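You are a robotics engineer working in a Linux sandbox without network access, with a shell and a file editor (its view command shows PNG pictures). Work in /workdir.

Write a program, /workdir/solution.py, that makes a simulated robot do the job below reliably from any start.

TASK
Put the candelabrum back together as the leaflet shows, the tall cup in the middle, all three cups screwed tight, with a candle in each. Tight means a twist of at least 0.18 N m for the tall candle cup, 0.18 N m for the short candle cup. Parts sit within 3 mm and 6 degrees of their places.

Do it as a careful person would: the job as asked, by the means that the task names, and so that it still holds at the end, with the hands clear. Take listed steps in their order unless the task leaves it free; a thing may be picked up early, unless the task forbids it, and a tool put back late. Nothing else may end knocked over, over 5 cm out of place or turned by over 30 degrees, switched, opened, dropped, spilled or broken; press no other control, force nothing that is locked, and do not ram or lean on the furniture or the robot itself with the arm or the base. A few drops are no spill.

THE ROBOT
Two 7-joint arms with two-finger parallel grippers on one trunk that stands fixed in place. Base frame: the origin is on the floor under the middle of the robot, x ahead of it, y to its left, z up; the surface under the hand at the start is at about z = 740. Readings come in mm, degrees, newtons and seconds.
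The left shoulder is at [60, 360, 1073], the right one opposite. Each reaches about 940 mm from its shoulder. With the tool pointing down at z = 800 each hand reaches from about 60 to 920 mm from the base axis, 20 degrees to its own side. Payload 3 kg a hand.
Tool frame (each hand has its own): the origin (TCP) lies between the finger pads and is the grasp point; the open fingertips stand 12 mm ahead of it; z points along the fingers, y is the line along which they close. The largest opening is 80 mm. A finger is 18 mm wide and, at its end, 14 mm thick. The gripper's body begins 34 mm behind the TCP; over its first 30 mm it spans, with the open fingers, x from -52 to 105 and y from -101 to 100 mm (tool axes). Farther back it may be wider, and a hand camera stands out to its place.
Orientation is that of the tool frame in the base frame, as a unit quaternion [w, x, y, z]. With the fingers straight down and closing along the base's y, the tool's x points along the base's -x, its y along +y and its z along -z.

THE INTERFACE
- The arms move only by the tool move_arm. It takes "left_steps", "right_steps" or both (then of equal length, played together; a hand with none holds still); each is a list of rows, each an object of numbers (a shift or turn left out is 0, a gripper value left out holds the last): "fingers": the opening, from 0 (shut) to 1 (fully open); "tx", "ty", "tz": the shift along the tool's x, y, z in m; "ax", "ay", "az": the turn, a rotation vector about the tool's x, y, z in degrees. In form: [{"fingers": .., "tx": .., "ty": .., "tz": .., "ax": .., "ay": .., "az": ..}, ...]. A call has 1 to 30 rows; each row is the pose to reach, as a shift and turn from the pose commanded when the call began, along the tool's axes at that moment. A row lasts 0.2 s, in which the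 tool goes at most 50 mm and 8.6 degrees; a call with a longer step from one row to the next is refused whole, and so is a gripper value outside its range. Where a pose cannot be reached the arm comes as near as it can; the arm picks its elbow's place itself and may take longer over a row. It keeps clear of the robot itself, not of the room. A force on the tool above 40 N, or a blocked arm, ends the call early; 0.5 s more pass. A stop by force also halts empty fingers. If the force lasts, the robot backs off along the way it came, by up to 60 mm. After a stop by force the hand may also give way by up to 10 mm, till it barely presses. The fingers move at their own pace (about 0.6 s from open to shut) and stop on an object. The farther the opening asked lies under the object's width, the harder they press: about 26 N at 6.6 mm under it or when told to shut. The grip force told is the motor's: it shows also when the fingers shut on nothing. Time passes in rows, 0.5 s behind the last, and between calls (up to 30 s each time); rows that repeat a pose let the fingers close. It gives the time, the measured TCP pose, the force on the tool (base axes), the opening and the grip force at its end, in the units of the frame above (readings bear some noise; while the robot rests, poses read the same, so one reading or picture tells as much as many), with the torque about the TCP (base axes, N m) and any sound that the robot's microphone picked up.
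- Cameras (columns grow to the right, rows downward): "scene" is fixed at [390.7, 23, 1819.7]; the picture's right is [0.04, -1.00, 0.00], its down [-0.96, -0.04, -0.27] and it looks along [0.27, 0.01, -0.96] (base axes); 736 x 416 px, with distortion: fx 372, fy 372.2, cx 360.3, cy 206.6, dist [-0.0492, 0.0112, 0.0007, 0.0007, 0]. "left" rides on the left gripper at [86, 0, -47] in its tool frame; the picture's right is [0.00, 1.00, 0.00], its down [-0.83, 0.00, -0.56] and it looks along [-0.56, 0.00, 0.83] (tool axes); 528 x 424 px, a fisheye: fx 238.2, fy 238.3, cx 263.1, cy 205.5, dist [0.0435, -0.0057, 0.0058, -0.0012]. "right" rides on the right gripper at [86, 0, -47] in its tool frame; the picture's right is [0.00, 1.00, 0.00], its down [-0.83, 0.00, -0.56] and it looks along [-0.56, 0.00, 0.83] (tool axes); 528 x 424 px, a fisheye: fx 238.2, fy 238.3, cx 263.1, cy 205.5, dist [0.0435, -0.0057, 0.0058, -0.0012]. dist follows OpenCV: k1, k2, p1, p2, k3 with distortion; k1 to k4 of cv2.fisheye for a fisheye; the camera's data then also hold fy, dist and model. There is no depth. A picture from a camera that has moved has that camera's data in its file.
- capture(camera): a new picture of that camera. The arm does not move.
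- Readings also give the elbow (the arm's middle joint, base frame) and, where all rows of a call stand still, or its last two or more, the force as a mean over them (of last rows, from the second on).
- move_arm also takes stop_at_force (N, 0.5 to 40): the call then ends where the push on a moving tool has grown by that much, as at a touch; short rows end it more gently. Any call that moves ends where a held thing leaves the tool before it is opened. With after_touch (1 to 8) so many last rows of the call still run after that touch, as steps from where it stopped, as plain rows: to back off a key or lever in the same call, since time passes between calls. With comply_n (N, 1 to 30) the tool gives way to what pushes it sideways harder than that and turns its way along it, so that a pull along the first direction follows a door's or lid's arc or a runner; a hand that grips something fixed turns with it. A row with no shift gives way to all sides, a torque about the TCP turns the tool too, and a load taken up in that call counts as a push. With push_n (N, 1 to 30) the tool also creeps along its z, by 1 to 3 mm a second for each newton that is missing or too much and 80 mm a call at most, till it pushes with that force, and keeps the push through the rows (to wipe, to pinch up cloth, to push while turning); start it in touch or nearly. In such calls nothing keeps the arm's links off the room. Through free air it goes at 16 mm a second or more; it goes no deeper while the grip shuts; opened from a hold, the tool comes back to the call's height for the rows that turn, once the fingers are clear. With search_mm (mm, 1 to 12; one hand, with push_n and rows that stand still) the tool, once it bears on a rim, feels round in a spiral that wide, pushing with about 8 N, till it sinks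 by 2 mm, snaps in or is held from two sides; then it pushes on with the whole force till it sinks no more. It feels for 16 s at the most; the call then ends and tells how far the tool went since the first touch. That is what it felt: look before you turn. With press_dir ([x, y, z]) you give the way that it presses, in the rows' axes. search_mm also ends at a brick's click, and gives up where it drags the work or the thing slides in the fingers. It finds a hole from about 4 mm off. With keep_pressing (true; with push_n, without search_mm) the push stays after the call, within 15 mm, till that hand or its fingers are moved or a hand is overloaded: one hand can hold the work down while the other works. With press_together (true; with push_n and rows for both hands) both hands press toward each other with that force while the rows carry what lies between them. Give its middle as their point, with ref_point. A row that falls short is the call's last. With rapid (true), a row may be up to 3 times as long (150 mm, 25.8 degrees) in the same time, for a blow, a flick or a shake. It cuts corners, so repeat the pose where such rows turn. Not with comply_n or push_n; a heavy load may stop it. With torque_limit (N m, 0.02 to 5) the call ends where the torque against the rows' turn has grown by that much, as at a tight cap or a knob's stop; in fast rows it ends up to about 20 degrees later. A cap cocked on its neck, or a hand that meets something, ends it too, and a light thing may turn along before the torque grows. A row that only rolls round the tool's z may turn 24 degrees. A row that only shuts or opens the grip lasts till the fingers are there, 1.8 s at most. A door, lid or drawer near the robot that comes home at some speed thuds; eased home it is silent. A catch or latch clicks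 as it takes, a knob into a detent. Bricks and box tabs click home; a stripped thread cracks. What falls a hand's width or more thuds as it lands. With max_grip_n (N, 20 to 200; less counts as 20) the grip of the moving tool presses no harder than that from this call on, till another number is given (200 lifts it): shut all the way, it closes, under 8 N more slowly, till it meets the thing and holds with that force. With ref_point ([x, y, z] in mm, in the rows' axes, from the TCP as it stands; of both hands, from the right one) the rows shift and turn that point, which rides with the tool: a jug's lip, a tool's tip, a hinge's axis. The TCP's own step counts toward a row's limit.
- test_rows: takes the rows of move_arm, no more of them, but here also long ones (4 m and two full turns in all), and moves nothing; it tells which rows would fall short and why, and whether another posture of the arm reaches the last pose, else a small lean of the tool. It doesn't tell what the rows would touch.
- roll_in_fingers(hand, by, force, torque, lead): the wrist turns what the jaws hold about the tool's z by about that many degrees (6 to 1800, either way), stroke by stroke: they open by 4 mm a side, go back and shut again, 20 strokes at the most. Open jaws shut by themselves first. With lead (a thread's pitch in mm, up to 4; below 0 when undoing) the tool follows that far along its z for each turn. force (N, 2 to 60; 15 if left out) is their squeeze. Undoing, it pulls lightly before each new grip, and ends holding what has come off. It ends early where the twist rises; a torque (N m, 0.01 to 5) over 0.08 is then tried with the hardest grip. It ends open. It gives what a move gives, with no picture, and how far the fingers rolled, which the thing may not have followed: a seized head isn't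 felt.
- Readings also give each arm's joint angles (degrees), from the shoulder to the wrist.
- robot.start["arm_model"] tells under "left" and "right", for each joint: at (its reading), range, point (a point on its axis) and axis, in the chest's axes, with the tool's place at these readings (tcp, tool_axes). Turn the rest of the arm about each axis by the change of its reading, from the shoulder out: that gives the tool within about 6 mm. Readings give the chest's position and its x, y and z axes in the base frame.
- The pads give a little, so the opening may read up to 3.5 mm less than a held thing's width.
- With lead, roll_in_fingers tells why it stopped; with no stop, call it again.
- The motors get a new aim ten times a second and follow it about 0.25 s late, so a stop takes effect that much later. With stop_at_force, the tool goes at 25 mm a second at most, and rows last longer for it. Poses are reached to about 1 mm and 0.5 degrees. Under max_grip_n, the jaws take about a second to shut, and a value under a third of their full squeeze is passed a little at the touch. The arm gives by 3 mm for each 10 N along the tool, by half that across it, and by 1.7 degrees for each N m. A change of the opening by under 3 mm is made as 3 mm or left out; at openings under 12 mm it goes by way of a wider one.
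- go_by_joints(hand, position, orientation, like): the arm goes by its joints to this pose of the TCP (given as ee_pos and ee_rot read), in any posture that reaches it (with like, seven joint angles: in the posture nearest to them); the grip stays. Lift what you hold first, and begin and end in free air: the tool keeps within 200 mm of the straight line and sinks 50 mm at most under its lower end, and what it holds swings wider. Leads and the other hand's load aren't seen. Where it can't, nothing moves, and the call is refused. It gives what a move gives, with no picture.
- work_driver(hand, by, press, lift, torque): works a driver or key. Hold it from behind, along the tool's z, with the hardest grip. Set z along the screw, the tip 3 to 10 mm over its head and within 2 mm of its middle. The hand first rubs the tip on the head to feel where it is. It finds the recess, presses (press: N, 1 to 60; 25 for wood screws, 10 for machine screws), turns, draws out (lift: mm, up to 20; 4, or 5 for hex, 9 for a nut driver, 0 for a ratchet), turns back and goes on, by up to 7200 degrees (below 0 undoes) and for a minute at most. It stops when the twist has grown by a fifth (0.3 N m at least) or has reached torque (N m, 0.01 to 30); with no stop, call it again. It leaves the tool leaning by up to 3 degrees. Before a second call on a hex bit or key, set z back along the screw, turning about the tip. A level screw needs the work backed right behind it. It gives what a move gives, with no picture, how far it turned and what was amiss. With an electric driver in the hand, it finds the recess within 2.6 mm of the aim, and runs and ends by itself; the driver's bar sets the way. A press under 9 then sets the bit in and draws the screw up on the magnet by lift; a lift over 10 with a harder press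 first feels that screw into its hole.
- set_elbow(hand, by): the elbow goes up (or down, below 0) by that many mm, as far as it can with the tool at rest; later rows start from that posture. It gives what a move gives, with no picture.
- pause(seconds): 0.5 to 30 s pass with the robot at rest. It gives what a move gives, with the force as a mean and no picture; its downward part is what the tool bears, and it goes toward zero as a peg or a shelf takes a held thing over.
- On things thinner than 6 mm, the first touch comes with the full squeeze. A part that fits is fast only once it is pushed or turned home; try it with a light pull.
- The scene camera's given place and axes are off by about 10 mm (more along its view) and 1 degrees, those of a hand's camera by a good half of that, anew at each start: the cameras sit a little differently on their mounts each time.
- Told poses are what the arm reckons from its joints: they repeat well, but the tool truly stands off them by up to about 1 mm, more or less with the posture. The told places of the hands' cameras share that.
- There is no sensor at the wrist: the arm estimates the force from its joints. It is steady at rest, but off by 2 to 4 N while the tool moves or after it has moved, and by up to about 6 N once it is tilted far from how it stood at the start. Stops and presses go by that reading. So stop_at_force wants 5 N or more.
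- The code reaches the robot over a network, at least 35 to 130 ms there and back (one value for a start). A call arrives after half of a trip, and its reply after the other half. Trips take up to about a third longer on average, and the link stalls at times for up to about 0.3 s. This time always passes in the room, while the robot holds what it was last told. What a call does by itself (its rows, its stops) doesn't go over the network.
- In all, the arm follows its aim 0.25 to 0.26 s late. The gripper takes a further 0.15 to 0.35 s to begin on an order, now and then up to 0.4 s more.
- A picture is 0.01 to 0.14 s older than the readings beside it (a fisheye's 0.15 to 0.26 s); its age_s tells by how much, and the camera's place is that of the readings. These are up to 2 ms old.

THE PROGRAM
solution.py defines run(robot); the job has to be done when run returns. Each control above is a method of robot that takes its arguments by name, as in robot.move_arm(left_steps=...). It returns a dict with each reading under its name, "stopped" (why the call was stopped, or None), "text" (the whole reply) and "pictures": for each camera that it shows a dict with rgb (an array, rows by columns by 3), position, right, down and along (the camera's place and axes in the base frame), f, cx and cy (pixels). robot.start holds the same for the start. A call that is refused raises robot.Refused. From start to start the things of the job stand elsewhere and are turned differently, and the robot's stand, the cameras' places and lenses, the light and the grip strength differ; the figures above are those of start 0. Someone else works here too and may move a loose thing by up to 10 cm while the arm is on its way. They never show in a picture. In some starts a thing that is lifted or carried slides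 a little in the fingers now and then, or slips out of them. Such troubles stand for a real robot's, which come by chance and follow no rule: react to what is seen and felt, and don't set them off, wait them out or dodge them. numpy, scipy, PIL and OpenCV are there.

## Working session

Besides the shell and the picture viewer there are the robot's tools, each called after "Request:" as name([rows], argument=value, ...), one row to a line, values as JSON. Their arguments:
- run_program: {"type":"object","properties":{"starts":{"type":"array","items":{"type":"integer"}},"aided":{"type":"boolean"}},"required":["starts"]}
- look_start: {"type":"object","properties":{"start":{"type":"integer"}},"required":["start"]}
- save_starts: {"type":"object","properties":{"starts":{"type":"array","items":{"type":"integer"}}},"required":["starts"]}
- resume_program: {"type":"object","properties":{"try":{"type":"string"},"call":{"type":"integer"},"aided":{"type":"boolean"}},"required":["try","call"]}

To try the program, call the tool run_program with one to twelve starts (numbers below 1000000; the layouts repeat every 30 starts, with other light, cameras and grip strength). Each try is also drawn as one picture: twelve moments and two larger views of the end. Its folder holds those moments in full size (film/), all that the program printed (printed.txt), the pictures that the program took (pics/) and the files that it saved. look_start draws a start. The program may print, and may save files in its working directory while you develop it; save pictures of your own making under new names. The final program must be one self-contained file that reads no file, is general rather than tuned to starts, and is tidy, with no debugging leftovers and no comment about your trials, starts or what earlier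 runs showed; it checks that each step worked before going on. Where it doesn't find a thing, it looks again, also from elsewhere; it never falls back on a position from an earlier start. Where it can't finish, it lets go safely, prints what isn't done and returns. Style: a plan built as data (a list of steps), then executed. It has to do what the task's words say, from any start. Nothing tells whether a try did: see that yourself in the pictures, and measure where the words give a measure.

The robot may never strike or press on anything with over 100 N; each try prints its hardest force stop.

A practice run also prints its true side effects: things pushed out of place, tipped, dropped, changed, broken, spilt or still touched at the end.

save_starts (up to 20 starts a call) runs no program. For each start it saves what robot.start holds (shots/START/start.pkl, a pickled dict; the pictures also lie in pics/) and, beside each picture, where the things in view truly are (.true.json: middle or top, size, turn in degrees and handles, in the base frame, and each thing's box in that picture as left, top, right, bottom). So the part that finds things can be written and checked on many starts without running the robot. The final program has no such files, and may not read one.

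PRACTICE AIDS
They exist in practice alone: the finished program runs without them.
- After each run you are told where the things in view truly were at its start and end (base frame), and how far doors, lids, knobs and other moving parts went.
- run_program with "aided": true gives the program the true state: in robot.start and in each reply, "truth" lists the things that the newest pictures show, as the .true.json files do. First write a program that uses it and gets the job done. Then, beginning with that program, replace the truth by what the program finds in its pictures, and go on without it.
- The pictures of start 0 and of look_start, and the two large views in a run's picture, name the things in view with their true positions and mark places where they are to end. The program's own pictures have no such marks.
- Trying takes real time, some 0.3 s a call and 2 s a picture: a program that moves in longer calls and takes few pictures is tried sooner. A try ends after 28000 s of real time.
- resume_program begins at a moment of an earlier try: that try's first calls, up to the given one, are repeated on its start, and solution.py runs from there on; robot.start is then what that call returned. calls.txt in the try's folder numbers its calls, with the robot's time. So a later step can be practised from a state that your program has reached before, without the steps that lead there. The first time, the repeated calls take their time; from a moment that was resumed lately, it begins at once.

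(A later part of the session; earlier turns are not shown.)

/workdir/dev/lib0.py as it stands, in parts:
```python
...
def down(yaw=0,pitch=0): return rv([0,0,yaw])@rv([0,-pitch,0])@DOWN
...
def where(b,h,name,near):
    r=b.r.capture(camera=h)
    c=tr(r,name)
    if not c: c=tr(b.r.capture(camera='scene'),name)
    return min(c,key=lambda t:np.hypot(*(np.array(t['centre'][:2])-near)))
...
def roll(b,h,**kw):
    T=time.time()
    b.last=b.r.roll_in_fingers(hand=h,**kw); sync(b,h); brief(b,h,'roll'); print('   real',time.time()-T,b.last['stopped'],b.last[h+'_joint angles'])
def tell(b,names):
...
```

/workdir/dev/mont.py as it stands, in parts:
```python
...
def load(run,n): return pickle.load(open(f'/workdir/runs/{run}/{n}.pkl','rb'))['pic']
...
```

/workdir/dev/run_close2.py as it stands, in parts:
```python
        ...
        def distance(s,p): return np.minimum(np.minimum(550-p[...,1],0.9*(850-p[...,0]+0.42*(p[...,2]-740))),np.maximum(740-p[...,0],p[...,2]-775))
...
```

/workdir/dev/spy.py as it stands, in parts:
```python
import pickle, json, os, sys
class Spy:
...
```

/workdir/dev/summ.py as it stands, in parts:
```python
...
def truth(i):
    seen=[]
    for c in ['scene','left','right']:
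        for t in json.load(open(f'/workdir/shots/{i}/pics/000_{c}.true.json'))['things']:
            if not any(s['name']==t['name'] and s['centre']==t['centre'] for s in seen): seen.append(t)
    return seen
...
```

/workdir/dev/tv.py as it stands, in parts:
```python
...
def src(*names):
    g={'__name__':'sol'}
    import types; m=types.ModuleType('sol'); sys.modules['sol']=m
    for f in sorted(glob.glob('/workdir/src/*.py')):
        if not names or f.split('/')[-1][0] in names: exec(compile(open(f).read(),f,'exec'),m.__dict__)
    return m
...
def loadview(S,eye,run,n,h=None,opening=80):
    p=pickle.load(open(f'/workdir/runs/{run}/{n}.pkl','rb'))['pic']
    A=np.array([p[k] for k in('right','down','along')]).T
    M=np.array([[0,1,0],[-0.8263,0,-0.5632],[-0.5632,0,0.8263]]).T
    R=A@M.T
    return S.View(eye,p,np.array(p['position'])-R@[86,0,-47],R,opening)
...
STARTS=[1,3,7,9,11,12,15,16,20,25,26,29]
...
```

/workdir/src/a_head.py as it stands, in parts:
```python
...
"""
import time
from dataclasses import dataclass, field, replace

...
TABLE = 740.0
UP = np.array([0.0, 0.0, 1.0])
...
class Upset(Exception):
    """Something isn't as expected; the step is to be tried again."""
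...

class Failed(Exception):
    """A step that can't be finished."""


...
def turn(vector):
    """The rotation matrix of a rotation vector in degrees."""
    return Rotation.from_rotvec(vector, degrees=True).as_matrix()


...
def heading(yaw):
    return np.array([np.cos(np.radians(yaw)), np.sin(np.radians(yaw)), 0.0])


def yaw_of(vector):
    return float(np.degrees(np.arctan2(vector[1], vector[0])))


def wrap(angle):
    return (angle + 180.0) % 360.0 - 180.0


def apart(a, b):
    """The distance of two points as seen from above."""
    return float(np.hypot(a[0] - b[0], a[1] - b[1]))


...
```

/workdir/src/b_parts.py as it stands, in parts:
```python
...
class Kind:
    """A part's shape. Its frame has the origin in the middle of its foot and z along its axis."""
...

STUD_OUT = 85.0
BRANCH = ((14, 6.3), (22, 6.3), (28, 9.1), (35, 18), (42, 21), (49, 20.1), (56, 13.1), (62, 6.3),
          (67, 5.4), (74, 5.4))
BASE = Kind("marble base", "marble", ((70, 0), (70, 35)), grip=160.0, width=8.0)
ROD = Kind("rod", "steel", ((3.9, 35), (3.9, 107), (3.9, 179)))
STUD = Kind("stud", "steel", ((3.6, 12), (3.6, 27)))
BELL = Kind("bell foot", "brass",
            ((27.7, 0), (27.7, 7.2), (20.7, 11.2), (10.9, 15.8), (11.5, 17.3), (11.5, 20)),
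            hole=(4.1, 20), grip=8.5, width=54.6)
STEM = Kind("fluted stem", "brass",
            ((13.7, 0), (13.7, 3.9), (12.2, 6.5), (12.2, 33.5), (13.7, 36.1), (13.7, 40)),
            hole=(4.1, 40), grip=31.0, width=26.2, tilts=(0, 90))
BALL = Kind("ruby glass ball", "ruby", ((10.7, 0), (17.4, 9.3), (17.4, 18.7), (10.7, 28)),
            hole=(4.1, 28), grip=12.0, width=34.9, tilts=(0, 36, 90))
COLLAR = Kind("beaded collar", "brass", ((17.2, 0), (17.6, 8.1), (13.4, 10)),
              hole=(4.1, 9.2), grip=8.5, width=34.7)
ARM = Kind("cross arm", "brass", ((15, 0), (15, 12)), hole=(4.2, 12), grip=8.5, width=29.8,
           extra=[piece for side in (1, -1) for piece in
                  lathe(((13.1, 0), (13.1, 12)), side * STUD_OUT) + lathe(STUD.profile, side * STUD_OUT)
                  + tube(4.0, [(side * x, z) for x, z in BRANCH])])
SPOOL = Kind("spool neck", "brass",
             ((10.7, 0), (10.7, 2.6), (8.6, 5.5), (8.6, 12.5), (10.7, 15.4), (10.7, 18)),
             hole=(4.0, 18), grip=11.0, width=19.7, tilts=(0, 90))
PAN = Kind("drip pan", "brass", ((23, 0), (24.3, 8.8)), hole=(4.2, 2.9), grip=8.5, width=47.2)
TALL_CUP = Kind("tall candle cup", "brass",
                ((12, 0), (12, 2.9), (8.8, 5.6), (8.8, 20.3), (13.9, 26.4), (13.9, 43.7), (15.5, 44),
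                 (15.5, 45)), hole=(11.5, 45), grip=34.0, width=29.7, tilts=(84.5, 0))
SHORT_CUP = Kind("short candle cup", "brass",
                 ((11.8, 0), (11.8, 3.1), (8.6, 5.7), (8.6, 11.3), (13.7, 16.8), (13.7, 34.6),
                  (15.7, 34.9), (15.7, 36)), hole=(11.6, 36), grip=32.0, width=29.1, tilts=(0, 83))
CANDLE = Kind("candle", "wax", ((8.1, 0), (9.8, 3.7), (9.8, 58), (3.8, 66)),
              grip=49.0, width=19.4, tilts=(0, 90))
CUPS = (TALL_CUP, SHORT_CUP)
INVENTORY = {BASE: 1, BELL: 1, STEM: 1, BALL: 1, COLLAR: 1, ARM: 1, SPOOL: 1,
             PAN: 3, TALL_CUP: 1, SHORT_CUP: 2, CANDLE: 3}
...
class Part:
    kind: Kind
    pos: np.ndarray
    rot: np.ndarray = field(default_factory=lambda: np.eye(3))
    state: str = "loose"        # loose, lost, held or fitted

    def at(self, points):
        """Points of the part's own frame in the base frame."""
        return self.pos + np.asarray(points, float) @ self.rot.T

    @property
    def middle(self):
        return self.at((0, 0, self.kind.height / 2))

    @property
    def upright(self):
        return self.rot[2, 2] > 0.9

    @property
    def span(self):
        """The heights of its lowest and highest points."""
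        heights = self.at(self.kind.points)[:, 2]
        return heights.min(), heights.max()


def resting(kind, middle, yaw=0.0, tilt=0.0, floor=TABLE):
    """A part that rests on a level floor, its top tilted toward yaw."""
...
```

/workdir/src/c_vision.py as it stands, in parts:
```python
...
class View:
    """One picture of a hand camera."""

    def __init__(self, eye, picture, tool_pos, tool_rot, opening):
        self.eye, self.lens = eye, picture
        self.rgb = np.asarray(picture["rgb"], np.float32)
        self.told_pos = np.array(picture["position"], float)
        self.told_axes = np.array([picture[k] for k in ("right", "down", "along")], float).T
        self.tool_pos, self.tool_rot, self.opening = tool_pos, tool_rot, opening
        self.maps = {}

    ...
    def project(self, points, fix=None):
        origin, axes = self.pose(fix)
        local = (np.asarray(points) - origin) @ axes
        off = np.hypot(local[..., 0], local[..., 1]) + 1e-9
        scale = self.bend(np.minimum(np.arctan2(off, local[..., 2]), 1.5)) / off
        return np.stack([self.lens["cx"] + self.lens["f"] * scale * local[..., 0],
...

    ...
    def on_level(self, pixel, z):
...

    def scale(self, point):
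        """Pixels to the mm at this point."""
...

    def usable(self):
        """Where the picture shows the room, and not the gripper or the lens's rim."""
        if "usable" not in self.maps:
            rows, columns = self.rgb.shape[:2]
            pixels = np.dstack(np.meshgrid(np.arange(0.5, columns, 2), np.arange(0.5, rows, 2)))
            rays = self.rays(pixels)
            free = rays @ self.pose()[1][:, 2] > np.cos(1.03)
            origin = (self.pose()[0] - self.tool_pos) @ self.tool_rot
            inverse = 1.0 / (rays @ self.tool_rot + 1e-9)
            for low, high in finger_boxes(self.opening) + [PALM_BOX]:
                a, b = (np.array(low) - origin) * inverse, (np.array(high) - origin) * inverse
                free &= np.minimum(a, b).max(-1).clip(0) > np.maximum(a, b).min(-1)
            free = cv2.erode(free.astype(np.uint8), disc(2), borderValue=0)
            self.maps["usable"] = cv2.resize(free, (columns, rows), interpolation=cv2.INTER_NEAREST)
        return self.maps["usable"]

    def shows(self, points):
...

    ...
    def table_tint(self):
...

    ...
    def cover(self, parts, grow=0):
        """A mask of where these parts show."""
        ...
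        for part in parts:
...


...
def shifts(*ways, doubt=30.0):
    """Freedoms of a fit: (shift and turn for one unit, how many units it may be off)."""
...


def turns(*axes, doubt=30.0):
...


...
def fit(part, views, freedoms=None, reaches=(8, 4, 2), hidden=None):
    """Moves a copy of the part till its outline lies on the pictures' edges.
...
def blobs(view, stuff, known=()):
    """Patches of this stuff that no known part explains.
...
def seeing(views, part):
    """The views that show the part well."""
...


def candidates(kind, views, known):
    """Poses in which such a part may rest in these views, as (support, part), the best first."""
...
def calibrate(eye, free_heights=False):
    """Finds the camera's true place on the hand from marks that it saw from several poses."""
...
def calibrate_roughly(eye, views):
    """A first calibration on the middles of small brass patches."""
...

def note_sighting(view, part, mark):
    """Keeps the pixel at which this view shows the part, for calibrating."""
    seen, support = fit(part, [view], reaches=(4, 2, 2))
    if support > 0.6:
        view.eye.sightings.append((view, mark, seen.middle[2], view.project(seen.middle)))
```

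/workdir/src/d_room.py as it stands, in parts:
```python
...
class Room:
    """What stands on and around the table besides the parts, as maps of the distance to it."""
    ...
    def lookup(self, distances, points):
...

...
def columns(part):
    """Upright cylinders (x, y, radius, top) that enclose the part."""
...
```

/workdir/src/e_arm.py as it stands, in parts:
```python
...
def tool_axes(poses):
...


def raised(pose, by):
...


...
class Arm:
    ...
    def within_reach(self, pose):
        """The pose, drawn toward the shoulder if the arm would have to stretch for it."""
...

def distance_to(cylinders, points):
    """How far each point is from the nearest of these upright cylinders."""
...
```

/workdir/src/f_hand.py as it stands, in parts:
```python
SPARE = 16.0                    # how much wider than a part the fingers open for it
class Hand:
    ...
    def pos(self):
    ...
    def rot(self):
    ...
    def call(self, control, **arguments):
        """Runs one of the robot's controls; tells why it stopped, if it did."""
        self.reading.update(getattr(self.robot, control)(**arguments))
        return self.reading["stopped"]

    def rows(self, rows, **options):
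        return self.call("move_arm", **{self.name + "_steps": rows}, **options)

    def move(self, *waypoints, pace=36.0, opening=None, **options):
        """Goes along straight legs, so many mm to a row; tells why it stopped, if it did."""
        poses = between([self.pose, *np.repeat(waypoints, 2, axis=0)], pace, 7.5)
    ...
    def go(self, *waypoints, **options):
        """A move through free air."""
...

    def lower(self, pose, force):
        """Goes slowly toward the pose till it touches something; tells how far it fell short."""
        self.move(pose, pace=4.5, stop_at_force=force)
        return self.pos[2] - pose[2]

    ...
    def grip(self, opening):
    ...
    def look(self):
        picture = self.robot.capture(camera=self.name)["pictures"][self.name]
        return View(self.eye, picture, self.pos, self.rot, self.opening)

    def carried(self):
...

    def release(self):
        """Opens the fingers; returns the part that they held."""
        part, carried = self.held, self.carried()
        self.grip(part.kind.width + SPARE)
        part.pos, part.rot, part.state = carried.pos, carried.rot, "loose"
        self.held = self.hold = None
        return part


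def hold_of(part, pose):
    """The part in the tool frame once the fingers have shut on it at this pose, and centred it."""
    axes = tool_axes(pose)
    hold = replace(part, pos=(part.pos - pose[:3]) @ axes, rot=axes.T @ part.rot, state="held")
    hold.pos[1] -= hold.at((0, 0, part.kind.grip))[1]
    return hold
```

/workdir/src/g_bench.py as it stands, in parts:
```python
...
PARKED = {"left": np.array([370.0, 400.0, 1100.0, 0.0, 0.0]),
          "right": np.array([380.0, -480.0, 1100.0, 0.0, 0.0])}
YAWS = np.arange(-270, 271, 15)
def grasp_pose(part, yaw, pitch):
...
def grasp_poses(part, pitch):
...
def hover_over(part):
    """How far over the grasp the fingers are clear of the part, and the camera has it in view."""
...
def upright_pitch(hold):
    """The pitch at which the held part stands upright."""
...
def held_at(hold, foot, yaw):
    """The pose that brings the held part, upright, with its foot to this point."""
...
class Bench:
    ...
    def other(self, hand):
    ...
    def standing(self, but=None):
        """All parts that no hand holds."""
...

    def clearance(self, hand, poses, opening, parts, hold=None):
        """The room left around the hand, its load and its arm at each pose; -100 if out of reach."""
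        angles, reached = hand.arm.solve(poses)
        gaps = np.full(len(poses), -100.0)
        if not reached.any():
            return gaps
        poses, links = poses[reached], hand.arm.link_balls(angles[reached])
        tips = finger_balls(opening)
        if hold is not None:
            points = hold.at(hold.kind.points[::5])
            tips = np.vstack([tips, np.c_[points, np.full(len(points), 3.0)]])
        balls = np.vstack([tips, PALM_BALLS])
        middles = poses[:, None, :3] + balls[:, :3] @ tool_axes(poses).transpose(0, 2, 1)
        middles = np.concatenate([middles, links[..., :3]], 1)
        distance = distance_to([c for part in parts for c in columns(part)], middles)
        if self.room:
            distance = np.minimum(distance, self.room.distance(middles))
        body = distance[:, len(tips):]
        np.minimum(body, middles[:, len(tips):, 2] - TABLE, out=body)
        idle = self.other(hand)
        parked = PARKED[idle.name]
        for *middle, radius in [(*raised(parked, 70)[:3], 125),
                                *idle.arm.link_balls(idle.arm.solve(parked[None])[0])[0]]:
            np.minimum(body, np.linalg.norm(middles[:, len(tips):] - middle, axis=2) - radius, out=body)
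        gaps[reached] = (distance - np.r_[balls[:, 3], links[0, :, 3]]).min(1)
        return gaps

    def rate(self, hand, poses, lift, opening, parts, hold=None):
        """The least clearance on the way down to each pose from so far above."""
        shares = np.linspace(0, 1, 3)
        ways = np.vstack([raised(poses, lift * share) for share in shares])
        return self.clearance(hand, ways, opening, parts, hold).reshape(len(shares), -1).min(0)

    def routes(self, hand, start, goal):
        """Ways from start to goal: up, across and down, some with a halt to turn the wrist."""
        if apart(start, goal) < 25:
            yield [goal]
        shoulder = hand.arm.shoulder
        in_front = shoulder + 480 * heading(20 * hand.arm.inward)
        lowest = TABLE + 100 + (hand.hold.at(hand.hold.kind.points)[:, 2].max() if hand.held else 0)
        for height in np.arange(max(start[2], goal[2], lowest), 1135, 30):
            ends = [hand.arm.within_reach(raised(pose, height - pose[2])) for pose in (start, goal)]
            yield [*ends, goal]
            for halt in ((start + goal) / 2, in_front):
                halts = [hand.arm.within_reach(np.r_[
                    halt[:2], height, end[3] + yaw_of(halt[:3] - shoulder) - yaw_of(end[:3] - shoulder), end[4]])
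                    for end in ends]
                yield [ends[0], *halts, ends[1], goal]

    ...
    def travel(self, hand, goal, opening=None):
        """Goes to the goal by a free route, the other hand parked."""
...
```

```bash
cd /workdir && python - <<'E'
s=open('src/b_parts.py').read()
s=s.replace('''    state: str = "loose"        # loose, lost, held or fitted
''','''    state: str = "loose"        # loose, lost, held or fitted
    moves: int = 0              # how often it has come to rest anew
''')
open('src/b_parts.py','w').write(s)

s=open('src/c_vision.py').read()
s=s.replace('''    def __init__(self, eye, picture, tool_pos, tool_rot, opening):
        self.eye, self.lens = eye, picture
''','''    def __init__(self, eye, picture, tool_pos, tool_rot, opening, load=None):
        self.eye, self.lens, self.load = eye, picture, load
''')
s=s.replace('''        """Where the picture shows the room, and not the gripper or the lens's rim."""''','''        """Where the picture shows the room, and not the gripper, its load or the lens's rim."""''')
s=s.replace('''            self.maps["usable"] = cv2.resize(free, (columns, rows), interpolation=cv2.INTER_NEAREST)
''','''            free = cv2.resize(free, (columns, rows), interpolation=cv2.INTER_NEAREST)
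            self.maps["usable"] = free & (1 - self.cover([self.load], 6)) if self.load else free
''')
s=s.replace('''def note_sighting(view, part, mark):''','''def note_sighting(view, part, hidden):''')
s=s.replace('''    seen, support = fit(part, [view], reaches=(4, 2, 2))
    if support > 0.6:
        view.eye.sightings.append((view, mark, seen.middle[2], view.project(seen.middle)))
''','''    seen, support = fit(part, [view], reaches=(4, 2, 2), hidden={view: hidden})
    if support > 0.6:
        view.eye.sightings.append((view, (part, part.moves), seen.middle[2], view.project(seen.middle)))
''')
open('src/c_vision.py','w').write(s)

s=open('src/f_hand.py').read()
s=s.replace('''        self.reading.update(getattr(self.robot, control)(**arguments))
        return self.reading["stopped"]
''','''        try:
            self.reading.update(getattr(self.robot, control)(**arguments))
        except self.robot.Refused as refusal:
            raise Upset(f"the robot refused: {refusal}") from refusal
        if self.held and self.opening < 0.4 * self.held.kind.width:
            raise Dropped(self.let_slip())
        return self.reading["stopped"]
''')
s=s.replace('''        return View(self.eye, picture, self.pos, self.rot, self.opening)
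''','''        return View(self.eye, picture, self.pos, self.rot, self.opening, self.held and self.carried())
''')
a=s.index('    def release(self)'); b=s.index('def hold_of')
s=s[:a]+'''    def let_slip(self):
        """Notes that the held part is gone from the fingers; returns it."""
        part, self.held, self.hold = self.held, None, None
        below = resting(part.kind, self.pos)
        part.pos, part.rot, part.state = below.pos, below.rot, "lost"
        return part

    def release(self):
        """Opens the fingers; returns the part that they held."""
        part, carried = self.held, self.carried()
        self.held = self.hold = None
        part.pos, part.rot, part.state = carried.pos, carried.rot, "loose"
        part.moves += 1
        self.grip(part.kind.width + SPARE)
        return part


'''+s[b:]
open('src/f_hand.py','w').write(s)

s=open('src/a_head.py').read()
s=s.replace('''class Failed(Exception):''','''class Dropped(Upset):
    """A part has slipped out of the fingers."""

    def __init__(self, part):
        super().__init__(f"the {part.kind.name} slipped out of the fingers")
        self.part = part


class Failed(Exception):''')
open('src/a_head.py','w').write(s)

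s=open('src/g_bench.py').read()
s=s.replace('''    def clearance(self, hand, poses, opening, parts, hold=None):
        """The room left around the hand, its load and its arm at each pose; -100 if out of reach."""
''','''    def clearance(self, hand, poses, opening, parts, hold=None, target=None):
        """The room left around the hand, its load and its arm at each pose; -100 if out of reach.

        The target is a part that only the fingers may touch.
        """
''')
s=s.replace('''        gaps[reached] = (distance - np.r_[balls[:, 3], links[0, :, 3]]).min(1)
''','''        if target is not None:
            palm = slice(len(tips), len(balls))
            distance[:, palm][distance_to(columns(target), middles[:, palm]) < balls[palm, 3] - 2] = 0.0
        gaps[reached] = (distance - np.r_[balls[:, 3], links[0, :, 3]]).min(1)
''')
a=s.index('    def rate('); b=s.index('    def routes(')
s=s[:a]+'''    def easiest(self, hand, poses, lift, opening, parts, **others):
        """Of these poses, one that has room on the way down to it and needs little turning.

        Returns it with the least clearance on that way, or (None, 0).
        """
        if not len(poses):
            return None, 0.0
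        ways = np.vstack([raised(poses, lift * share) for share in (0.0, 0.4, 1.0)])
        gaps = self.clearance(hand, ways, opening, parts, **others).reshape(3, -1).min(0)
        turning = (np.abs(poses[:, 3] - hand.pose[3])
                   + 0.5 * np.abs(poses[:, 3] - yaw_of(poses[0, :3] - hand.arm.shoulder)))
        best = np.where(gaps > 1, np.minimum(gaps, 18) - turning / 22, -np.inf).argmax()
        return (poses[best], gaps[best]) if gaps[best] > 1 else (None, 0.0)

'''+s[b:]
open('src/g_bench.py','w').write(s)
E
cat > src/h_lookout.py <<'E'
# ---------------------------------------------------------------- keeping track of the parts

OUTLOOKS = {                    # (x, y, yaw, pitch) from which the cameras cover the table
    "right": ((430, -150, 0, -20), (520, -130, 80, -15), (720, -170, 80, -10), (700, -130, 0, -10),
              (620, -90, -70, -15)),
    "left": ((440, 360, 0, -20), (500, 300, -85, -15), (720, 320, -85, -10), (720, 380, 0, -10),
             (740, 300, 80, -10), (520, 270, 80, -15), (660, 170, 0, -10))}
OUTLOOK_HEIGHT = 1030.0


def outlooks(hand, height=OUTLOOK_HEIGHT, aside=0.0):
    return [hand.arm.within_reach(np.array([x, y + aside * hand.arm.inward, height, yaw, pitch], float))
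            for x, y, yaw, pitch in OUTLOOKS[hand.name]]


def gap_between(a, b):
    """How far two parts are apart as seen from above."""
    a, b = columns(a)[:, None], columns(b)[None]
    return (np.linalg.norm(a[..., :2] - b[..., :2], axis=2) - a[..., 2] - b[..., 2]).min()


class Lookout(Bench):
    """Finds the parts, and notices when they are moved."""

    def __init__(self, robot):
        super().__init__(robot)
        self.parts = [replace(resting(kind, (0, 0)), state="lost")
                      for kind, count in INVENTORY.items() for _ in range(count)]
        self.base = self.parts[0]
        self.rod = Part(ROD, self.base.pos, state="fitted")
        self.parts.append(self.rod)
        self.seats = {self.rod: (MIDDLE, 0.0)}      # each fitted part's post and height
        self.swing = 0.0                            # the direction of the cross arm
        self.oddities = []                          # places of patches that have been looked into

    def which(self, *states):
        return [part for part in self.parts if part.state in states]

    def post(self, side):
        """The point of the table under the rod, or under one of the cross arm's studs."""
        return self.base.pos + side * STUD_OUT * heading(self.swing)

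    def seated(self, kind, side, height):
        return Part(kind, self.post(side) + height * UP, turn(self.swing * UP), "fitted")

    def arrange(self):
        """Moves the fitted parts along with the base and the cross arm."""
        for part, seat in self.seats.items():
            placed = self.seated(part.kind, *seat)
            part.pos, part.rot, part.state = placed.pos, placed.rot, "fitted"

    def put(self, part, seen):
        part.moves += part.state == "lost" or apart(part.middle, seen.middle) > 6
        part.pos, part.rot, part.state = seen.pos, seen.rot, "loose"
        self.arrange()

    def hiding(self, view, part):
        """A mask of where other parts cover this one, or blend in with it."""
        camera = view.pose()[0]
        far = np.linalg.norm(part.middle - camera)
        return view.cover([other for other in self.which("loose", "fitted") if other is not part and (
            other.kind.stuff == part.kind.stuff or np.linalg.norm(other.middle - camera) < far)], 1)

    def refit(self, part, views, freedoms=None, reaches=(5, 3, 2)):
        return fit(part, views, freedoms, reaches, {view: self.hiding(view, part) for view in views})

    def survey(self):
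        """Looks the table over, calibrates the cameras, finds the parts and maps the room."""
        views = []
        for hand in (self.right, self.left):
            own = []
            for pose in outlooks(hand):
                self.travel(hand, pose)
                own.append(hand.look())
            hand.eye.tint = np.median([view.table_tint() for view in own], 0)
            calibrate_roughly(hand.eye, own)
            views += own
        self.identify(views)
        for part in self.which("loose"):
            for view in seeing(views, part):
                note_sighting(view, part, self.hiding(view, part))
        for hand in self.hands:
            calibrate(hand.eye)
        for part in self.which("loose"):
            self.put(part, self.refit(part, seeing(views, part))[0])
        self.identify(views)
        self.room = Room(views, self.which("loose", "fitted"))

    def identify(self, views):
        """Looks for the lost parts in these views: first for the large ones, then for the small."""
        for large in (True, False):
            lost = [part for part in self.which("lost") if (part.kind in (BASE, ARM)) == large]
            known = self.which("loose") if self.base.state == "lost" else self.which("loose", "fitted")
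            found = [entry for kind in {part.kind: 0 for part in lost}
                     for entry in candidates(kind, views, known)]
            for support, seen in sorted(found, key=lambda entry: -entry[0]):
                wanted = [part for part in lost if part.kind is seen.kind and part.state == "lost"]
                if (wanted and support > (0.25 if seen.kind is BASE else 0.42)
                        and all(gap_between(seen, other) > -8 for other in self.which("loose"))):
                    self.put(min(wanted, key=lambda part: apart(part.middle, seen.middle)), seen)

    def strays(self, view):
        """(stuff, place) for the patches on the bare table that no known part explains."""
        for stuff in ("brass", "ruby", "wax", "marble"):
            known = [part for part in self.which("loose", "fitted")]
            for middle, area, _ in blobs(view, stuff, known):
                place = view.on_level(middle, TABLE + 15)
                size = np.sqrt(area) / view.scale(place)
                if (size > (45 if stuff == "marble" else 14) and apart(place, view.pose()[0]) < 280
                        and self.room.lookup(self.room.edge, place) > 20
                        and distance_to(np.vstack([columns(part) for part in known]), place) > 8
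                        and all(apart(place, other) > 25 for other in self.oddities)):
                    self.oddities.append(place)
                    yield stuff, place

    def look(self, hand):
        """Takes a picture and holds the loose parts against it; none may have been moved."""
        view, unseen = hand.look(), []
        before = {part: part.moves for part in self.which("loose")}
        for part in before:
            hidden, own = self.hiding(view, part), view.cover([part]) > 0
            shown = view.shows(part.at(part.kind.points)).mean() > 0.5 if part is self.base else seeing([view], part)
            if not shown or apart(part.middle, view.pose()[0]) > 330 or hidden[own].mean() > 0.5:
                unseen.append(part)
                continue
            seen, support = fit(part, [view], reaches=(5, 3, 2), hidden={view: hidden})
            if support < (0.15 if part is self.base else 0.25):
                part.state = "lost"
            elif apart(seen.middle, part.middle) > 2.5:
                self.put(part, seen)
        self.identify([view])
        for stuff, place in list(self.strays(view)):
            for part in unseen:
                if part.kind.stuff == stuff and apart(part.middle, place) < 130 + part.kind.radius:
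                    part.state = "lost"
        for part, moves in before.items():
            if part.state == "lost" or part.moves != moves:
                raise Upset(f"the {part.kind.name} isn't where it was")
        return view

    def find_lost(self, hand):
        """Looks from one place after another till all parts are found, with this hand first."""
        if not self.which("lost"):
            return
        last = self.which("lost")[0].middle
        height = max(OUTLOOK_HEIGHT - 40, 45 + max(part.span[1] for part in self.standing()))
        height += 55 if hand.held else 0
        places = [(hand, hand.arm.within_reach(np.r_[last[:2] - 30 * heading(yaw)[:2], height, yaw, -10]))
                  for yaw in yaw_of(last - hand.arm.shoulder) + hand.arm.inward * np.array([0, 90])]
        for aside in (0.0, 70.0):
            for looker in sorted(self.hands, key=lambda each: apart(each.arm.shoulder, last)):
                poses = outlooks(looker, max(height, OUTLOOK_HEIGHT), aside)
                places += [(looker, pose) for pose in sorted(poses, key=lambda pose: apart(pose, last))]
        views = []
        for looker, pose in places:
            try:
                self.travel(looker, pose)
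            except NoWay:
                continue
            views.append(looker.look())
            self.identify(views[-6:])
            if not self.which("lost"):
                return
        raise Failed("can't find the " + " and the ".join(part.kind.name for part in self.which("lost")))

    def topmost(self, side):
        """What the next part goes onto at this post: the bare end of the rod or stud, or a cup."""
        stack = [part for part, (post, _) in self.seats.items() if post == side and part is not self.rod]
        if stack and stack[-1].kind in CUPS:
            return stack[-1]
        radius, top = (ROD if side == MIDDLE else STUD).profile[-1]
        top += 0.0 if side == MIDDLE else self.cross_arm().pos[2] - TABLE
        end = Kind("end of the post", "steel", ((radius, top - 14), (radius, top - 1), (radius - 1, top)))
        return self.seated(end, side, 0.0)

    def cross_arm(self):
        return next(part for part in self.parts if part.kind is ARM)

    def aim(self, view, side):
        """Where the top of this post is, by this picture."""
        sideways = shifts((1, 0, 0), (0, 1, 0), doubt=1.0)
        if side != MIDDLE:
            arm = self.cross_arm()
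            seen, support = self.refit(arm, [view], sideways + turns(UP), (10, 5, 3, 2))
            if support < 0.3:
                seen, support = max((self.refit(replace(arm, rot=turn(by * UP) @ arm.rot), [view],
                                                sideways + turns(UP), (12, 6, 3, 2))
                                     for by in range(-90, 90, 10)), key=lambda entry: entry[1])
            if support < 0.3:
                raise Upset("the cross arm isn't to be seen")
            turned = wrap(yaw_of(seen.rot[:, 0]) - self.swing)
            self.swing += turned
            self.arrange()
            if abs(turned) > 7:
                raise Upset("the cross arm has been turned")
        top = self.topmost(side)
        seen, _ = fit(top, [view], sideways, (4, 2, 2))
        if side == MIDDLE:
            self.put(self.base, replace(self.base, pos=self.base.pos + seen.pos - top.pos))
        return seen.at((0, 0, seen.kind.height))

    def check_hold(self, hand, view):
        """Follows the held part if it has slid in the fingers."""
        bare, part = View(hand.eye, view.lens, view.tool_pos, view.tool_rot, view.opening), hand.carried()
        freedoms = shifts(UP, doubt=3.0) + shifts(hand.rot[:, 0], doubt=0.3) + turns(hand.rot[:, 1], doubt=2.0)
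        seen, support = fit(part, [bare], freedoms, (14, 7, 3, 2))
        if support > 0.4 and np.abs(seen.at(part.kind.points) - part.at(part.kind.points)).max() > 2.0:
            hand.hold = replace(seen, pos=(seen.pos - hand.pos) @ hand.rot, rot=hand.rot.T @ seen.rot)

    def is_seated(self, part, view):
        """Whether the picture shows a fitted part at its place."""
        seen, support = self.refit(part, [view], shifts(UP, doubt=5.0))
        return support > 0.25 and abs(seen.pos[2] - part.pos[2]) < 4.0


E
cat > src/i_worker.py <<'E'
# ---------------------------------------------------------------- handling the parts

PITCHES = (0, 15, -15, 30, -30, 45, -45, 58, -58)
HOVER = 40.0                    # how far over a post a part waits while the camera takes aim
WORKING_REACH = 765.0           # the farthest from a shoulder that the rod can be worked on
TIGHT = 0.3                     # N m


class Worker(Lookout):
    """Picks the parts up, puts them down or onto the candelabrum, and screws the cups tight."""

    def main_hand(self):
        return min(self.hands, key=lambda hand: apart(hand.arm.shoulder, self.base.pos))

    def grasps(self, part, obstacles=None):
        """(hand, pose) for the grasps from which the part can be stood up, the best first."""
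        obstacles, tight = obstacles or self.standing(part), []
        for pitch in PITCHES:
            poses = np.array([pose for pose in grasp_poses(part, pitch)
                              if abs(upright_pitch(hold_of(part, pose))) < 60])
            for hand in (self.main_hand(), self.other(self.main_hand())):
                pose, gap = self.easiest(hand, poses, hover_over(part), part.kind.width + SPARE,
                                         obstacles, target=part)
                if gap > 6:
                    yield hand, pose
                elif gap:
                    tight.append((hand, pose))
        yield from tight

    def pick(self, hand, part, grasp):
        """Takes hold of the part; the camera checks its place twice on the way down."""
        kind, opening = part.kind, part.kind.width + SPARE
        hover = raised(grasp, hover_over(part))
        high = hand.arm.within_reach(raised(hover, max(0.0, TABLE + 215 - hover[2])))
        stops = [high, hover] if self.clearance(hand, high[None], opening, self.standing())[0] > 5 else [hover]
        for pose in stops:
            self.travel(hand, pose, opening)
            view = self.look(hand)
            note_sighting(view, part, self.hiding(view, part))
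        calibrate(hand.eye)
        seen, support = self.refit(part, [view])
        if support < (0.2 if part is self.base else 0.4):
            part.state = "lost"
            raise Upset(f"the {kind.name} doesn't look as expected")
        self.put(part, seen)
        if part is self.base:
            self.aim(view, MIDDLE)
        grasp = min(grasp_poses(part, grasp[4]), key=lambda pose: abs(pose[3] - grasp[3]))
        hand.go(raised(grasp, hover_over(part) - 15), pace=20.0)
        if hand.lower(grasp, 10, pace=12.0) > 3:
            raise Upset(f"the fingers met something beside the {kind.name}")
        hold = hold_of(part, hand.pose)
        hand.grip(0)
        if abs(hand.opening - kind.width) > 3:
            hand.grip(max(opening, hand.opening + SPARE))
            part.state = "lost"
            raise Upset(f"the fingers didn't shut on the {kind.name}")
        hand.held, hand.hold, part.state = part, hold, "held"

    def free_spots(self, hand, part):
        """Places on the bare table, clear of the other parts and the candelabrum, the handiest first."""
        spots = np.mgrid[380:840:20, -280:500:20, TABLE:TABLE + 1].reshape(3, -1).T
        size = np.linalg.norm(part.kind.points[:, :2], axis=1).max()
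        gaps = np.minimum(distance_to([c for other in self.standing(part) for c in columns(other)], spots),
                          self.room.lookup(self.room.edge, spots)) - size
        to_rod, to_giver, to_taker = (np.linalg.norm((spots - point)[:, :2], axis=1) for point in (
            self.base.pos, hand.arm.shoulder, self.main_hand().arm.shoulder))
        cost = (np.abs(to_giver - 480).clip(120) + np.abs(to_taker - 520).clip(150) + 0.2 * to_rod
                - 2 * gaps.clip(0, 70))
        cost[(gaps < 18) | (to_rod < 170 + size)] = np.inf
        for _ in range(20):
            if np.isfinite(cost.min()):
                spot = spots[cost.argmin()]
                cost[np.linalg.norm(spots - spot, axis=1) < 45] = np.inf
                yield spot

    def resting_pose(self, hand, part, hold):
        """A pose that stands the part where the main hand can take it from straight above."""
        others, opening = self.standing(part), part.kind.width + SPARE
        for spot in self.free_spots(hand, part):
            pose, gap = self.easiest(hand, np.array([held_at(hold, spot, yaw) for yaw in YAWS]), 30.0,
                                     opening, others, hold=hold)
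            if gap > 6:
                there = resting(part.kind, spot, pose[3])
                if self.easiest(self.main_hand(), grasp_poses(there, 0), hover_over(there), opening, others)[1] > 8:
                    return pose
        return None

    def put_down(self, hand):
        """Stands the held part on a free spot."""
        pose = self.resting_pose(hand, hand.held, hand.hold)
        if pose is None:
            raise Upset(f"there is no free spot for the {hand.held.kind.name}")
        spot = pose[:3] + tool_axes(pose) @ hand.hold.pos
        self.travel(hand, raised(pose, 30))
        self.check_hold(hand, self.look(hand))
        pose = held_at(hand.hold, spot, pose[3])
        hand.go(raised(pose, 9), pace=15.0)
        for _ in range(3):
            if hand.lower(raised(pose, -2.5), 5, pace=3.0) < 5.5:
                break
        part = hand.release()
        self.put(part, resting(part.kind, part.middle, yaw_of(part.rot[:, 0])))
        hand.go(raised(hand.pose, hover_over(part)), pace=20.0)

    def shift_base(self, hand, goal):
        """Lifts the held base just off the table and carries it to the goal."""
        start = hand.pose
        end = start + np.r_[(goal - self.base.pos)[:2], 0, 0, 0]
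        try:
            hand.go(raised(start, 11), raised(end, 11), pace=6.0)
            hand.go(end, pace=2.5)
        finally:
            if hand.held:
                hand.release()
                self.put(self.base, resting(BASE, self.base.pos))
        hand.go(raised(hand.pose, HOVER), pace=20.0)

    def approach(self, hand, hold, step, obstacles=None):
        """The pose that holds the part right on top of its post, if the hand has room to put it on."""
        if abs(upright_pitch(hold)) > 35:
            return None
        obstacles = [part for part in obstacles or self.standing()
                     if part.kind is ARM or apart(part.pos, self.post(step.post)) > 5]
        depth = min(step.entry - step.seat - 4, 22.0)
        foot = self.post(step.post) + (step.entry - depth) * UP
        yaws = self.swing + np.arange(-360, 361, 180 if step.kind is ARM else 15)
        pose, _ = self.easiest(hand, np.array([held_at(hold, foot, yaw) for yaw in yaws]), depth + HOVER,
                               step.kind.width + SPARE, obstacles)
        return None if pose is None else raised(pose, depth)

    def mount(self, hand, step, entry):
        """Takes aim, threads the held part onto its post and lets go of it."""
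        part = hand.held
        self.travel(hand, raised(entry, HOVER))
        view = self.look(hand)
        self.check_hold(hand, view)
        entry = held_at(hand.hold, self.aim(view, step.post), entry[3])
        try:
            self.thread(hand, step, entry)
            hand.release()
        except Dropped:
            hand.grip(step.kind.width + SPARE)
        self.seats[part] = step.post, step.seat
        self.arrange()
        hand.go(raised(entry, 15) if step.kind is CANDLE else raised(entry, HOVER), pace=25.0)
        if not self.is_seated(part, self.look(hand)):
            del self.seats[part]
            part.state = "lost"
            raise Upset(f"the {step.kind.name} isn't at its place")

    def thread(self, hand, step, entry):
        """Lowers the part to its seat, or till the rod nears the palm; feels for the hole where it catches."""
        depths = np.arange(step.entry - step.seat + 1.0, 0.0, -1.0)
        gaps = self.clearance(hand, np.array([raised(entry, -depth) for depth in depths]), 80.0, [self.rod])
        goal = raised(entry, -depths[(gaps > -2).argmax()])
        hand.go(raised(entry, 6), pace=20.0)
        for _ in range(4):
            if hand.lower(goal, 6) < 3.5:
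                return
            before = hand.pos[2]
            hand.rows([{}] * 3, push_n=6, search_mm=3, press_dir=(-UP @ hand.rot).tolist())
            if hand.pos[2] < goal[2] + 3.5:
                return
            if hand.pos[2] > before - 1.5:
                break
            goal[:2] = hand.pos[:2]
        raise Upset(f"the {step.kind.name} doesn't go onto its post")

    def tighten(self, step):
        """Takes the cup on this post from straight above and screws it down till the twist is reached."""
        cup, opening = self.topmost(step.post), step.kind.width + SPARE
        for hand in sorted(self.hands, key=lambda each: apart(each.pos, cup.pos)):
            grasp, _ = self.easiest(hand, grasp_poses(cup, 0), HOVER, opening, self.standing(cup))
            if grasp is not None:
                break
        else:
            raise Failed(f"no hand reaches the {step.kind.name}")
        self.travel(hand, raised(grasp, HOVER), opening)
        grasp[:2] = self.aim(self.look(hand), step.post)[:2]
        hand.go(raised(grasp, 20), pace=20.0)
        if hand.lower(grasp, 10, pace=12.0) > 3:
            raise Upset(f"the fingers met something beside the {step.kind.name}")
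        for _ in range(3):
            stop = hand.call("roll_in_fingers", hand=hand.name, by=1440, force=15, torque=TIGHT, lead=1.25)
            if stop:
                break
        hand.go(raised(hand.pose, HOVER), pace=25.0)
        if "torque asked" not in (stop or ""):
            raise Upset(f"the {step.kind.name} didn't come tight")
        self.seats[cup] = step.post, step.seat
        self.arrange()
        if not self.is_seated(cup, self.look(hand)):
            raise Upset(f"the {step.kind.name} isn't screwed right down")


E
cat > src/j_plan.py <<'E'
# ---------------------------------------------------------------- the plan

@dataclass(eq=False)
class Step:
    action: str                 # put or tighten
    kind: Kind
    post: int
    seat: float                 # the height of the part's foot over the table afterwards
    entry: float = 179.0        # the height of what it goes onto or into

    def __str__(self):
        return f"{self.action} the {self.kind.name} ({'middle' if self.post == MIDDLE else 'side'})"


PLAN = [
    Step("put", BELL, MIDDLE, 35.0),
    Step("put", STEM, MIDDLE, 55.0),
    Step("put", BALL, MIDDLE, 95.0),
    Step("put", COLLAR, MIDDLE, 123.0),
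    Step("put", ARM, MIDDLE, 133.0),
    Step("put", SPOOL, MIDDLE, 145.0),
    Step("put", PAN, MIDDLE, 163.0),
    Step("put", TALL_CUP, MIDDLE, 171.0),
    Step("tighten", TALL_CUP, MIDDLE, 166.5),
    Step("put", PAN, ONE_SIDE, 145.0, 160.0),
    Step("put", PAN, OTHER_SIDE, 145.0, 160.0),
    Step("put", SHORT_CUP, OTHER_SIDE, 152.5, 160.0),
    Step("tighten", SHORT_CUP, OTHER_SIDE, 148.5),
    Step("put", SHORT_CUP, ONE_SIDE, 152.5, 160.0),
    Step("tighten", SHORT_CUP, ONE_SIDE, 148.5),
    Step("put", CANDLE, ONE_SIDE, 167.5, 184.5),
    Step("put", CANDLE, OTHER_SIDE, 167.5, 184.5),
    Step("put", CANDLE, MIDDLE, 194.5, 211.5),
]
TRIES = 14                      # for each step; handing a part on or moving one aside counts, too


class Job(Worker):
    """Works the plan off."""

    def __init__(self, robot):
        super().__init__(robot)
        self.to_do = list(PLAN)

    def work(self):
        self.persist(self.survey)
        while self.to_do:
            self.persist(lambda: self.advance(self.to_do[0]))
            self.to_do.pop(0)

    def persist(self, task):
        """Repeats the task till it's through; it returns False while it isn't."""
        for _ in range(TRIES):
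            try:
                if task() is not False:
                    return
            except Upset as upset:
                print(f"Trying again: {upset}.")
                self.back_off()
        raise Failed("it went wrong too often")

    def busy_hand(self):
        return max(self.hands, key=lambda hand: (bool(hand.held), apart(hand.pos, PARKED[hand.name])))

    def back_off(self):
        hand = self.busy_hand()
        if hand.pos[2] < TABLE + 260:
            with suppress(Upset):
                hand.go(hand.arm.within_reach(raised(hand.pose, 55)), pace=20.0)

    def advance(self, step):
        """Does the step, or the next thing that it needs; tells whether it's done."""
        self.find_lost(self.busy_hand())
        hand = self.busy_hand()
        if not hand.held:
            if self.make_room(step):
                return False
            if step.action == "tighten":
                self.tighten(step)
                return True
            hand, part, grasp = self.choose(step)
            self.pick(hand, part, grasp)
        entry = self.approach(hand, hand.hold, step) if hand.held.kind is step.kind else None
        if entry is None:
            self.put_down(hand)
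            return False
        self.mount(hand, step, entry)
        return True

    def choose(self, step):
        """(hand, part, grasp) to go straight to the post if that can be, else by way of a free spot."""
        parts = sorted((part for part in self.which("loose") if part.kind is step.kind),
                       key=lambda part: apart(part.pos, self.base.pos))
        options = []
        for part in parts:
            for hand, grasp in self.grasps(part):
                options.append((hand, part, grasp))
                if self.approach(hand, hold_of(part, grasp), step) is not None:
                    return options[-1]
        neighbours = sorted((other for other in self.which("loose") if other is not self.base
                             and other not in parts), key=lambda other: gap_between(other, parts[0]))
        return self.way_aside(options or ((hand, part, grasp) for part in neighbours[:3]
                                          for hand, grasp in self.grasps(part)))

    def way_aside(self, options):
        """The first of these (hand, part, grasp) that gets the part to a free spot."""
        for hand, part, grasp in options:
            if self.resting_pose(hand, part, hold_of(part, grasp)) is not None:
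                return hand, part, grasp
        raise Failed("no hand can get at the part")

    def move_aside(self, part):
        hand, part, grasp = self.way_aside((hand, part, grasp) for hand, grasp in self.grasps(part))
        self.pick(hand, part, grasp)
        self.put_down(hand)

    def make_room(self, step):
        """Brings the base within reach, or moves a part that the cross arm would shut in.

        Tells whether it did one of these.
        """
        hand = self.main_hand()
        offset = (hand.arm.shoulder - self.base.pos) * (1, 1, 0)
        too_far = np.linalg.norm(offset) - WORKING_REACH
        if too_far > 4:
            goal = self.base.pos + too_far * offset / np.linalg.norm(offset)
            in_the_way = [part for part in self.which("loose") if part is not self.base and any(
                gap_between(part, resting(BASE, spot)) < 8 for spot in np.linspace(self.base.pos, goal, 5)[1:])]
            if in_the_way:
                self.move_aside(in_the_way[0])
                return True
            hand, grasp = next(self.grasps(self.base), (None, None))
            if hand is None:
                raise Failed("the base is out of reach")
            self.pick(hand, self.base, grasp)
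            self.shift_base(hand, goal)
            return True
        if step.kind is ARM:
            shut_in = self.choose_swing(hand)
            if shut_in:
                self.move_aside(shut_in[0])
                return True
        return False

    def choose_swing(self, hand):
        """Sets a direction for the cross arm that suits the later steps; returns the parts it shuts in."""
        across, options = yaw_of(self.base.pos - hand.arm.shoulder) + 90 * hand.arm.inward, []
        near = [part for part in self.which("loose")
                if part.kind not in (BASE, ARM) and apart(part.pos, self.base.pos) < 230]
        for by in (0, 15, -15, 30, -30, 45, -45, 60, -60, 75, -75, 90):
            self.swing, built = across + by, self.standing()
            for step in (step for step in self.to_do if step.action == "put"):
                model = resting(step.kind, (0, 0))
                if self.approach(hand, hold_of(model, grasp_pose(model, 0, 0)), step, built) is None:
                    break
                built.append(self.seated(step.kind, step.post, step.seat))
            else:
                options.append(([part for part in near if not any(
                    abs(grasp[4]) <= 30 for _, grasp in self.grasps(part, [p for p in built[:-1] if p is not part]))],
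                    self.swing))
                if not options[-1][0]:
                    break
        shut_in, self.swing = min(options, key=lambda option: len(option[0]), default=([], across))
        return shut_in

    def stand_back(self):
        """Puts down what a hand still holds, and takes both hands away."""
        for hand in sorted(self.hands, key=lambda each: each is not self.busy_hand()):
            for _ in range(3):
                try:
                    if hand.held:
                        self.put_down(hand)
                    self.travel(hand, PARKED[hand.name])
                    break
                except Upset:
                    self.back_off()


def run(robot):
    job = Job(robot)
    try:
        job.work()
        print("The candelabrum is put together.")
    except Failed as failure:
        print(f"Gave up: {failure}. Not done: " + "; ".join(map(str, job.to_do)) + ".")
    job.stand_back()
E
python - <<'E'
s=open('/workdir/src/a_head.py').read()
s=s.replace('import time\n','from contextlib import suppress\n')
open('/workdir/src/a_head.py','w').write(s)
s=open('/workdir/src/b_parts.py').read()
s=s.replace('''STUD_OUT = 85.0
''','''MIDDLE, ONE_SIDE, OTHER_SIDE = 0, 1, -1     # the posts: the rod and the cross arm's two studs
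STUD_OUT = 85.0
''')
open('/workdir/src/b_parts.py','w').write(s)
s=open('/workdir/src/f_hand.py').read()
s=s.replace('''    def lower(self, pose, force):''','''    def lower(self, pose, force, pace=4.0):''').replace("self.move(pose, pace=4.5, stop_at_force=force)","self.move(pose, pace=pace, stop_at_force=force)")
open('/workdir/src/f_hand.py','w').write(s)
E
sed -i 's/^import pickle, json, os, sys/import pickle, json, os, sys, time/' dev/spy.py
cat > dev/t8.py <<'E'
# identification on recorded surveys
import sys; sys.path.insert(0,'/workdir/dev')
from tv import *
S=src()
np.set_printoptions(precision=2,suppress=True)
class R: pass
def surveyed(st,verbose=True):
    r=R(); r.start=pickle.load(open(f'/workdir/shots/{st}/start.pkl','rb'))
    J=S.Job(r); J.travel=lambda *a,**k:None
    for h,ks in ((J.right,range(5)),(J.left,range(6,13))):
        it=iter([loadview(S,h.eye,f'009_start{st}',f's{k}') for k in ks]); h.look=it.__next__
    t0=time.time(); J.survey(); T=truth(st)
    out=[]
    for p in J.parts[:-1]:
        t=min(T,key=lambda t:S.apart(t['centre'],p.middle))
        ok=t['name'].endswith(p.kind.name) and p.state=='loose' and (t['tilt']<45)==p.upright
        out.append(f"{S.apart(t['centre'],p.middle):.1f}"+('' if ok else f'!!{p.kind.name}/{p.state}/{t["name"]}'))
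    if verbose: print(st,f'{time.time()-t0:.0f}s',' '.join(out),J.left.eye.fix,J.right.eye.fix,flush=True)
    return J
if __name__=='__main__':
  for st in list(map(int,sys.argv[1:])) or STARTS:
    J=surveyed(st); R_=J.room
    pickle.dump({k:v for k,v in R_.__dict__.items()},open(f'/workdir/out/room{st}.pkl','wb'))
E
(python dev/t8.py 1 3 7 9 11 12 & python dev/t8.py 15 16 20 25 26 29; wait)
```

```text
15 31s 0.7 0.9 0.7 0.3!!ruby glass ball/loose/ruby glass ball 0.8 0.9 1.3 1.1 0.6 1.0 0.2 0.6 0.3 0.3 1.2 0.3 [-13.14  -2.27   1.88   0.23  -0.04  -0.49] [-2.59 -9.81  6.6   0.15 -0.05  0.22]
1 31s 0.9 1.1 0.7 1.8 1.1 1.8 1.1 0.3 0.8 370.1!!drip pan/lost/drip pan 0.5 1.1 0.7 1.7 0.5 1.4 [-2.56  0.6  -8.63 -0.03 -0.19  0.06] [-5.18  0.19  0.4  -0.09  0.68 -0.29]
3 25s 0.5 1.2 1.1 1.4!!ruby glass ball/loose/ruby glass ball 1.1 0.7 0.3 0.5 3.5 1.2 1.7!!tall candle cup/loose/short candle cup 0.9 3.1!!short candle cup/loose/tall candle cup 0.8 0.9 1.5 [-1.21 -0.43 -2.31  0.13 -0.21  0.51] [  1.52  -3.86 -11.61  -0.24  -0.32  -0.24]
16 29s 0.8 1.4 0.2 2.1!!ruby glass ball/loose/ruby glass ball 0.9 0.8 0.9 1.2 0.4 0.3 0.7 0.3 0.7 0.4 0.3 0.7 [ 1.87  4.22 10.39 -0.24  0.37 -0.23] [ 4.59  2.3  14.24 -0.38  0.1  -0.21]
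7 28s 0.9 1.4 4.6 4.3 1.3 2.2 2.4 0.7 2.2 2.1 0.4 1.0 0.9 1.3 0.3 2.7 [-3.87 -1.46 -3.17 -0.63  0.29 -0.35] [-1.21 -0.69 11.17 -0.22  0.2   0.22]
20 28s 1.6 0.7 1.2 1.8 0.7 1.1 1.1 1.2 3.0 2.0 0.9 0.4 1.5 0.4 4.8 1.3 [-1.92  8.01  0.02 -0.24 -0.32 -0.3 ] [-2.8  -2.62  4.69 -0.6  -0.49 -0.54]
9 26s 2.2 5.3 2.6 2.5!!ruby glass ball/loose/ruby glass ball 3.7 3.4 1.4 1.0 5.6 2.0 2.6!!tall candle cup/loose/short candle cup 2.8 2.1!!short candle cup/loose/tall candle cup 4.1 3.6 3.7 [ 4.2   2.03 -7.04  0.45 -0.82 -0.63] [-2.24 -4.07  8.21 -0.07  1.07 -1.53]
25 25s 1.3 2.3 2.3 2.1 1.6 1.5 1.7 1.2 1.4 0.7 1.0 1.1 1.3 0.5 1.1 0.8 [  1.57  -8.04 -10.76   0.14   0.29   0.25] [ 1.54  5.06  2.14 -0.11 -0.08 -0.43]
26 17s 1.5 2.9 1.9 1.1!!ruby glass ball/loose/ruby glass ball 0.8 3.1 2.7 2.0 0.6 1.3 562.0!!tall candle cup/lost/drip pan 2.2!!short candle cup/loose/tall candle cup 0.3 1.5 1.4 1.2 [ 6.32  5.    0.87 -0.17 -0.23  0.72] [-10.17  -0.24   5.65   0.12   0.17   0.01]
11 22s 0.6 0.5 1.3 0.7!!ruby glass ball/loose/ruby glass ball 1.1 495.6!!cross arm/lost/drip pan 1.8 1.7 3.4 1.7 1.9!!tall candle cup/loose/short candle cup 1.5 1.6!!short candle cup/loose/tall candle cup 1.3 1.1 1.3 [ 4.29 -2.68  2.26 -0.07 -0.45  0.19] [ -1.48  -2.03 -16.03   0.5    0.69  -0.26]
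29 21s 2.0 2.9 1.6 2.5!!ruby glass ball/loose/ruby glass ball 1.7 3.1 2.5 0.5 1.4 0.7 2.1 3.7 1.9 0.9 2.1 1.3 [-5.69  9.76 12.12  0.72  0.63  0.1 ] [ 5.22 -0.93 -2.01  0.33  0.25 -0.45]
12 23s 2.0 0.5 1.9 1.3 0.9 1.1 1.3 2.0 2.6 1.0 3.4 0.7 0.6 1.4 1.1 0.2 [ 5.61 -1.48 -1.93  0.24  0.47 -0.03] [-4.37  0.76  2.79 -0.1  -0.1  -0.4 ]
```

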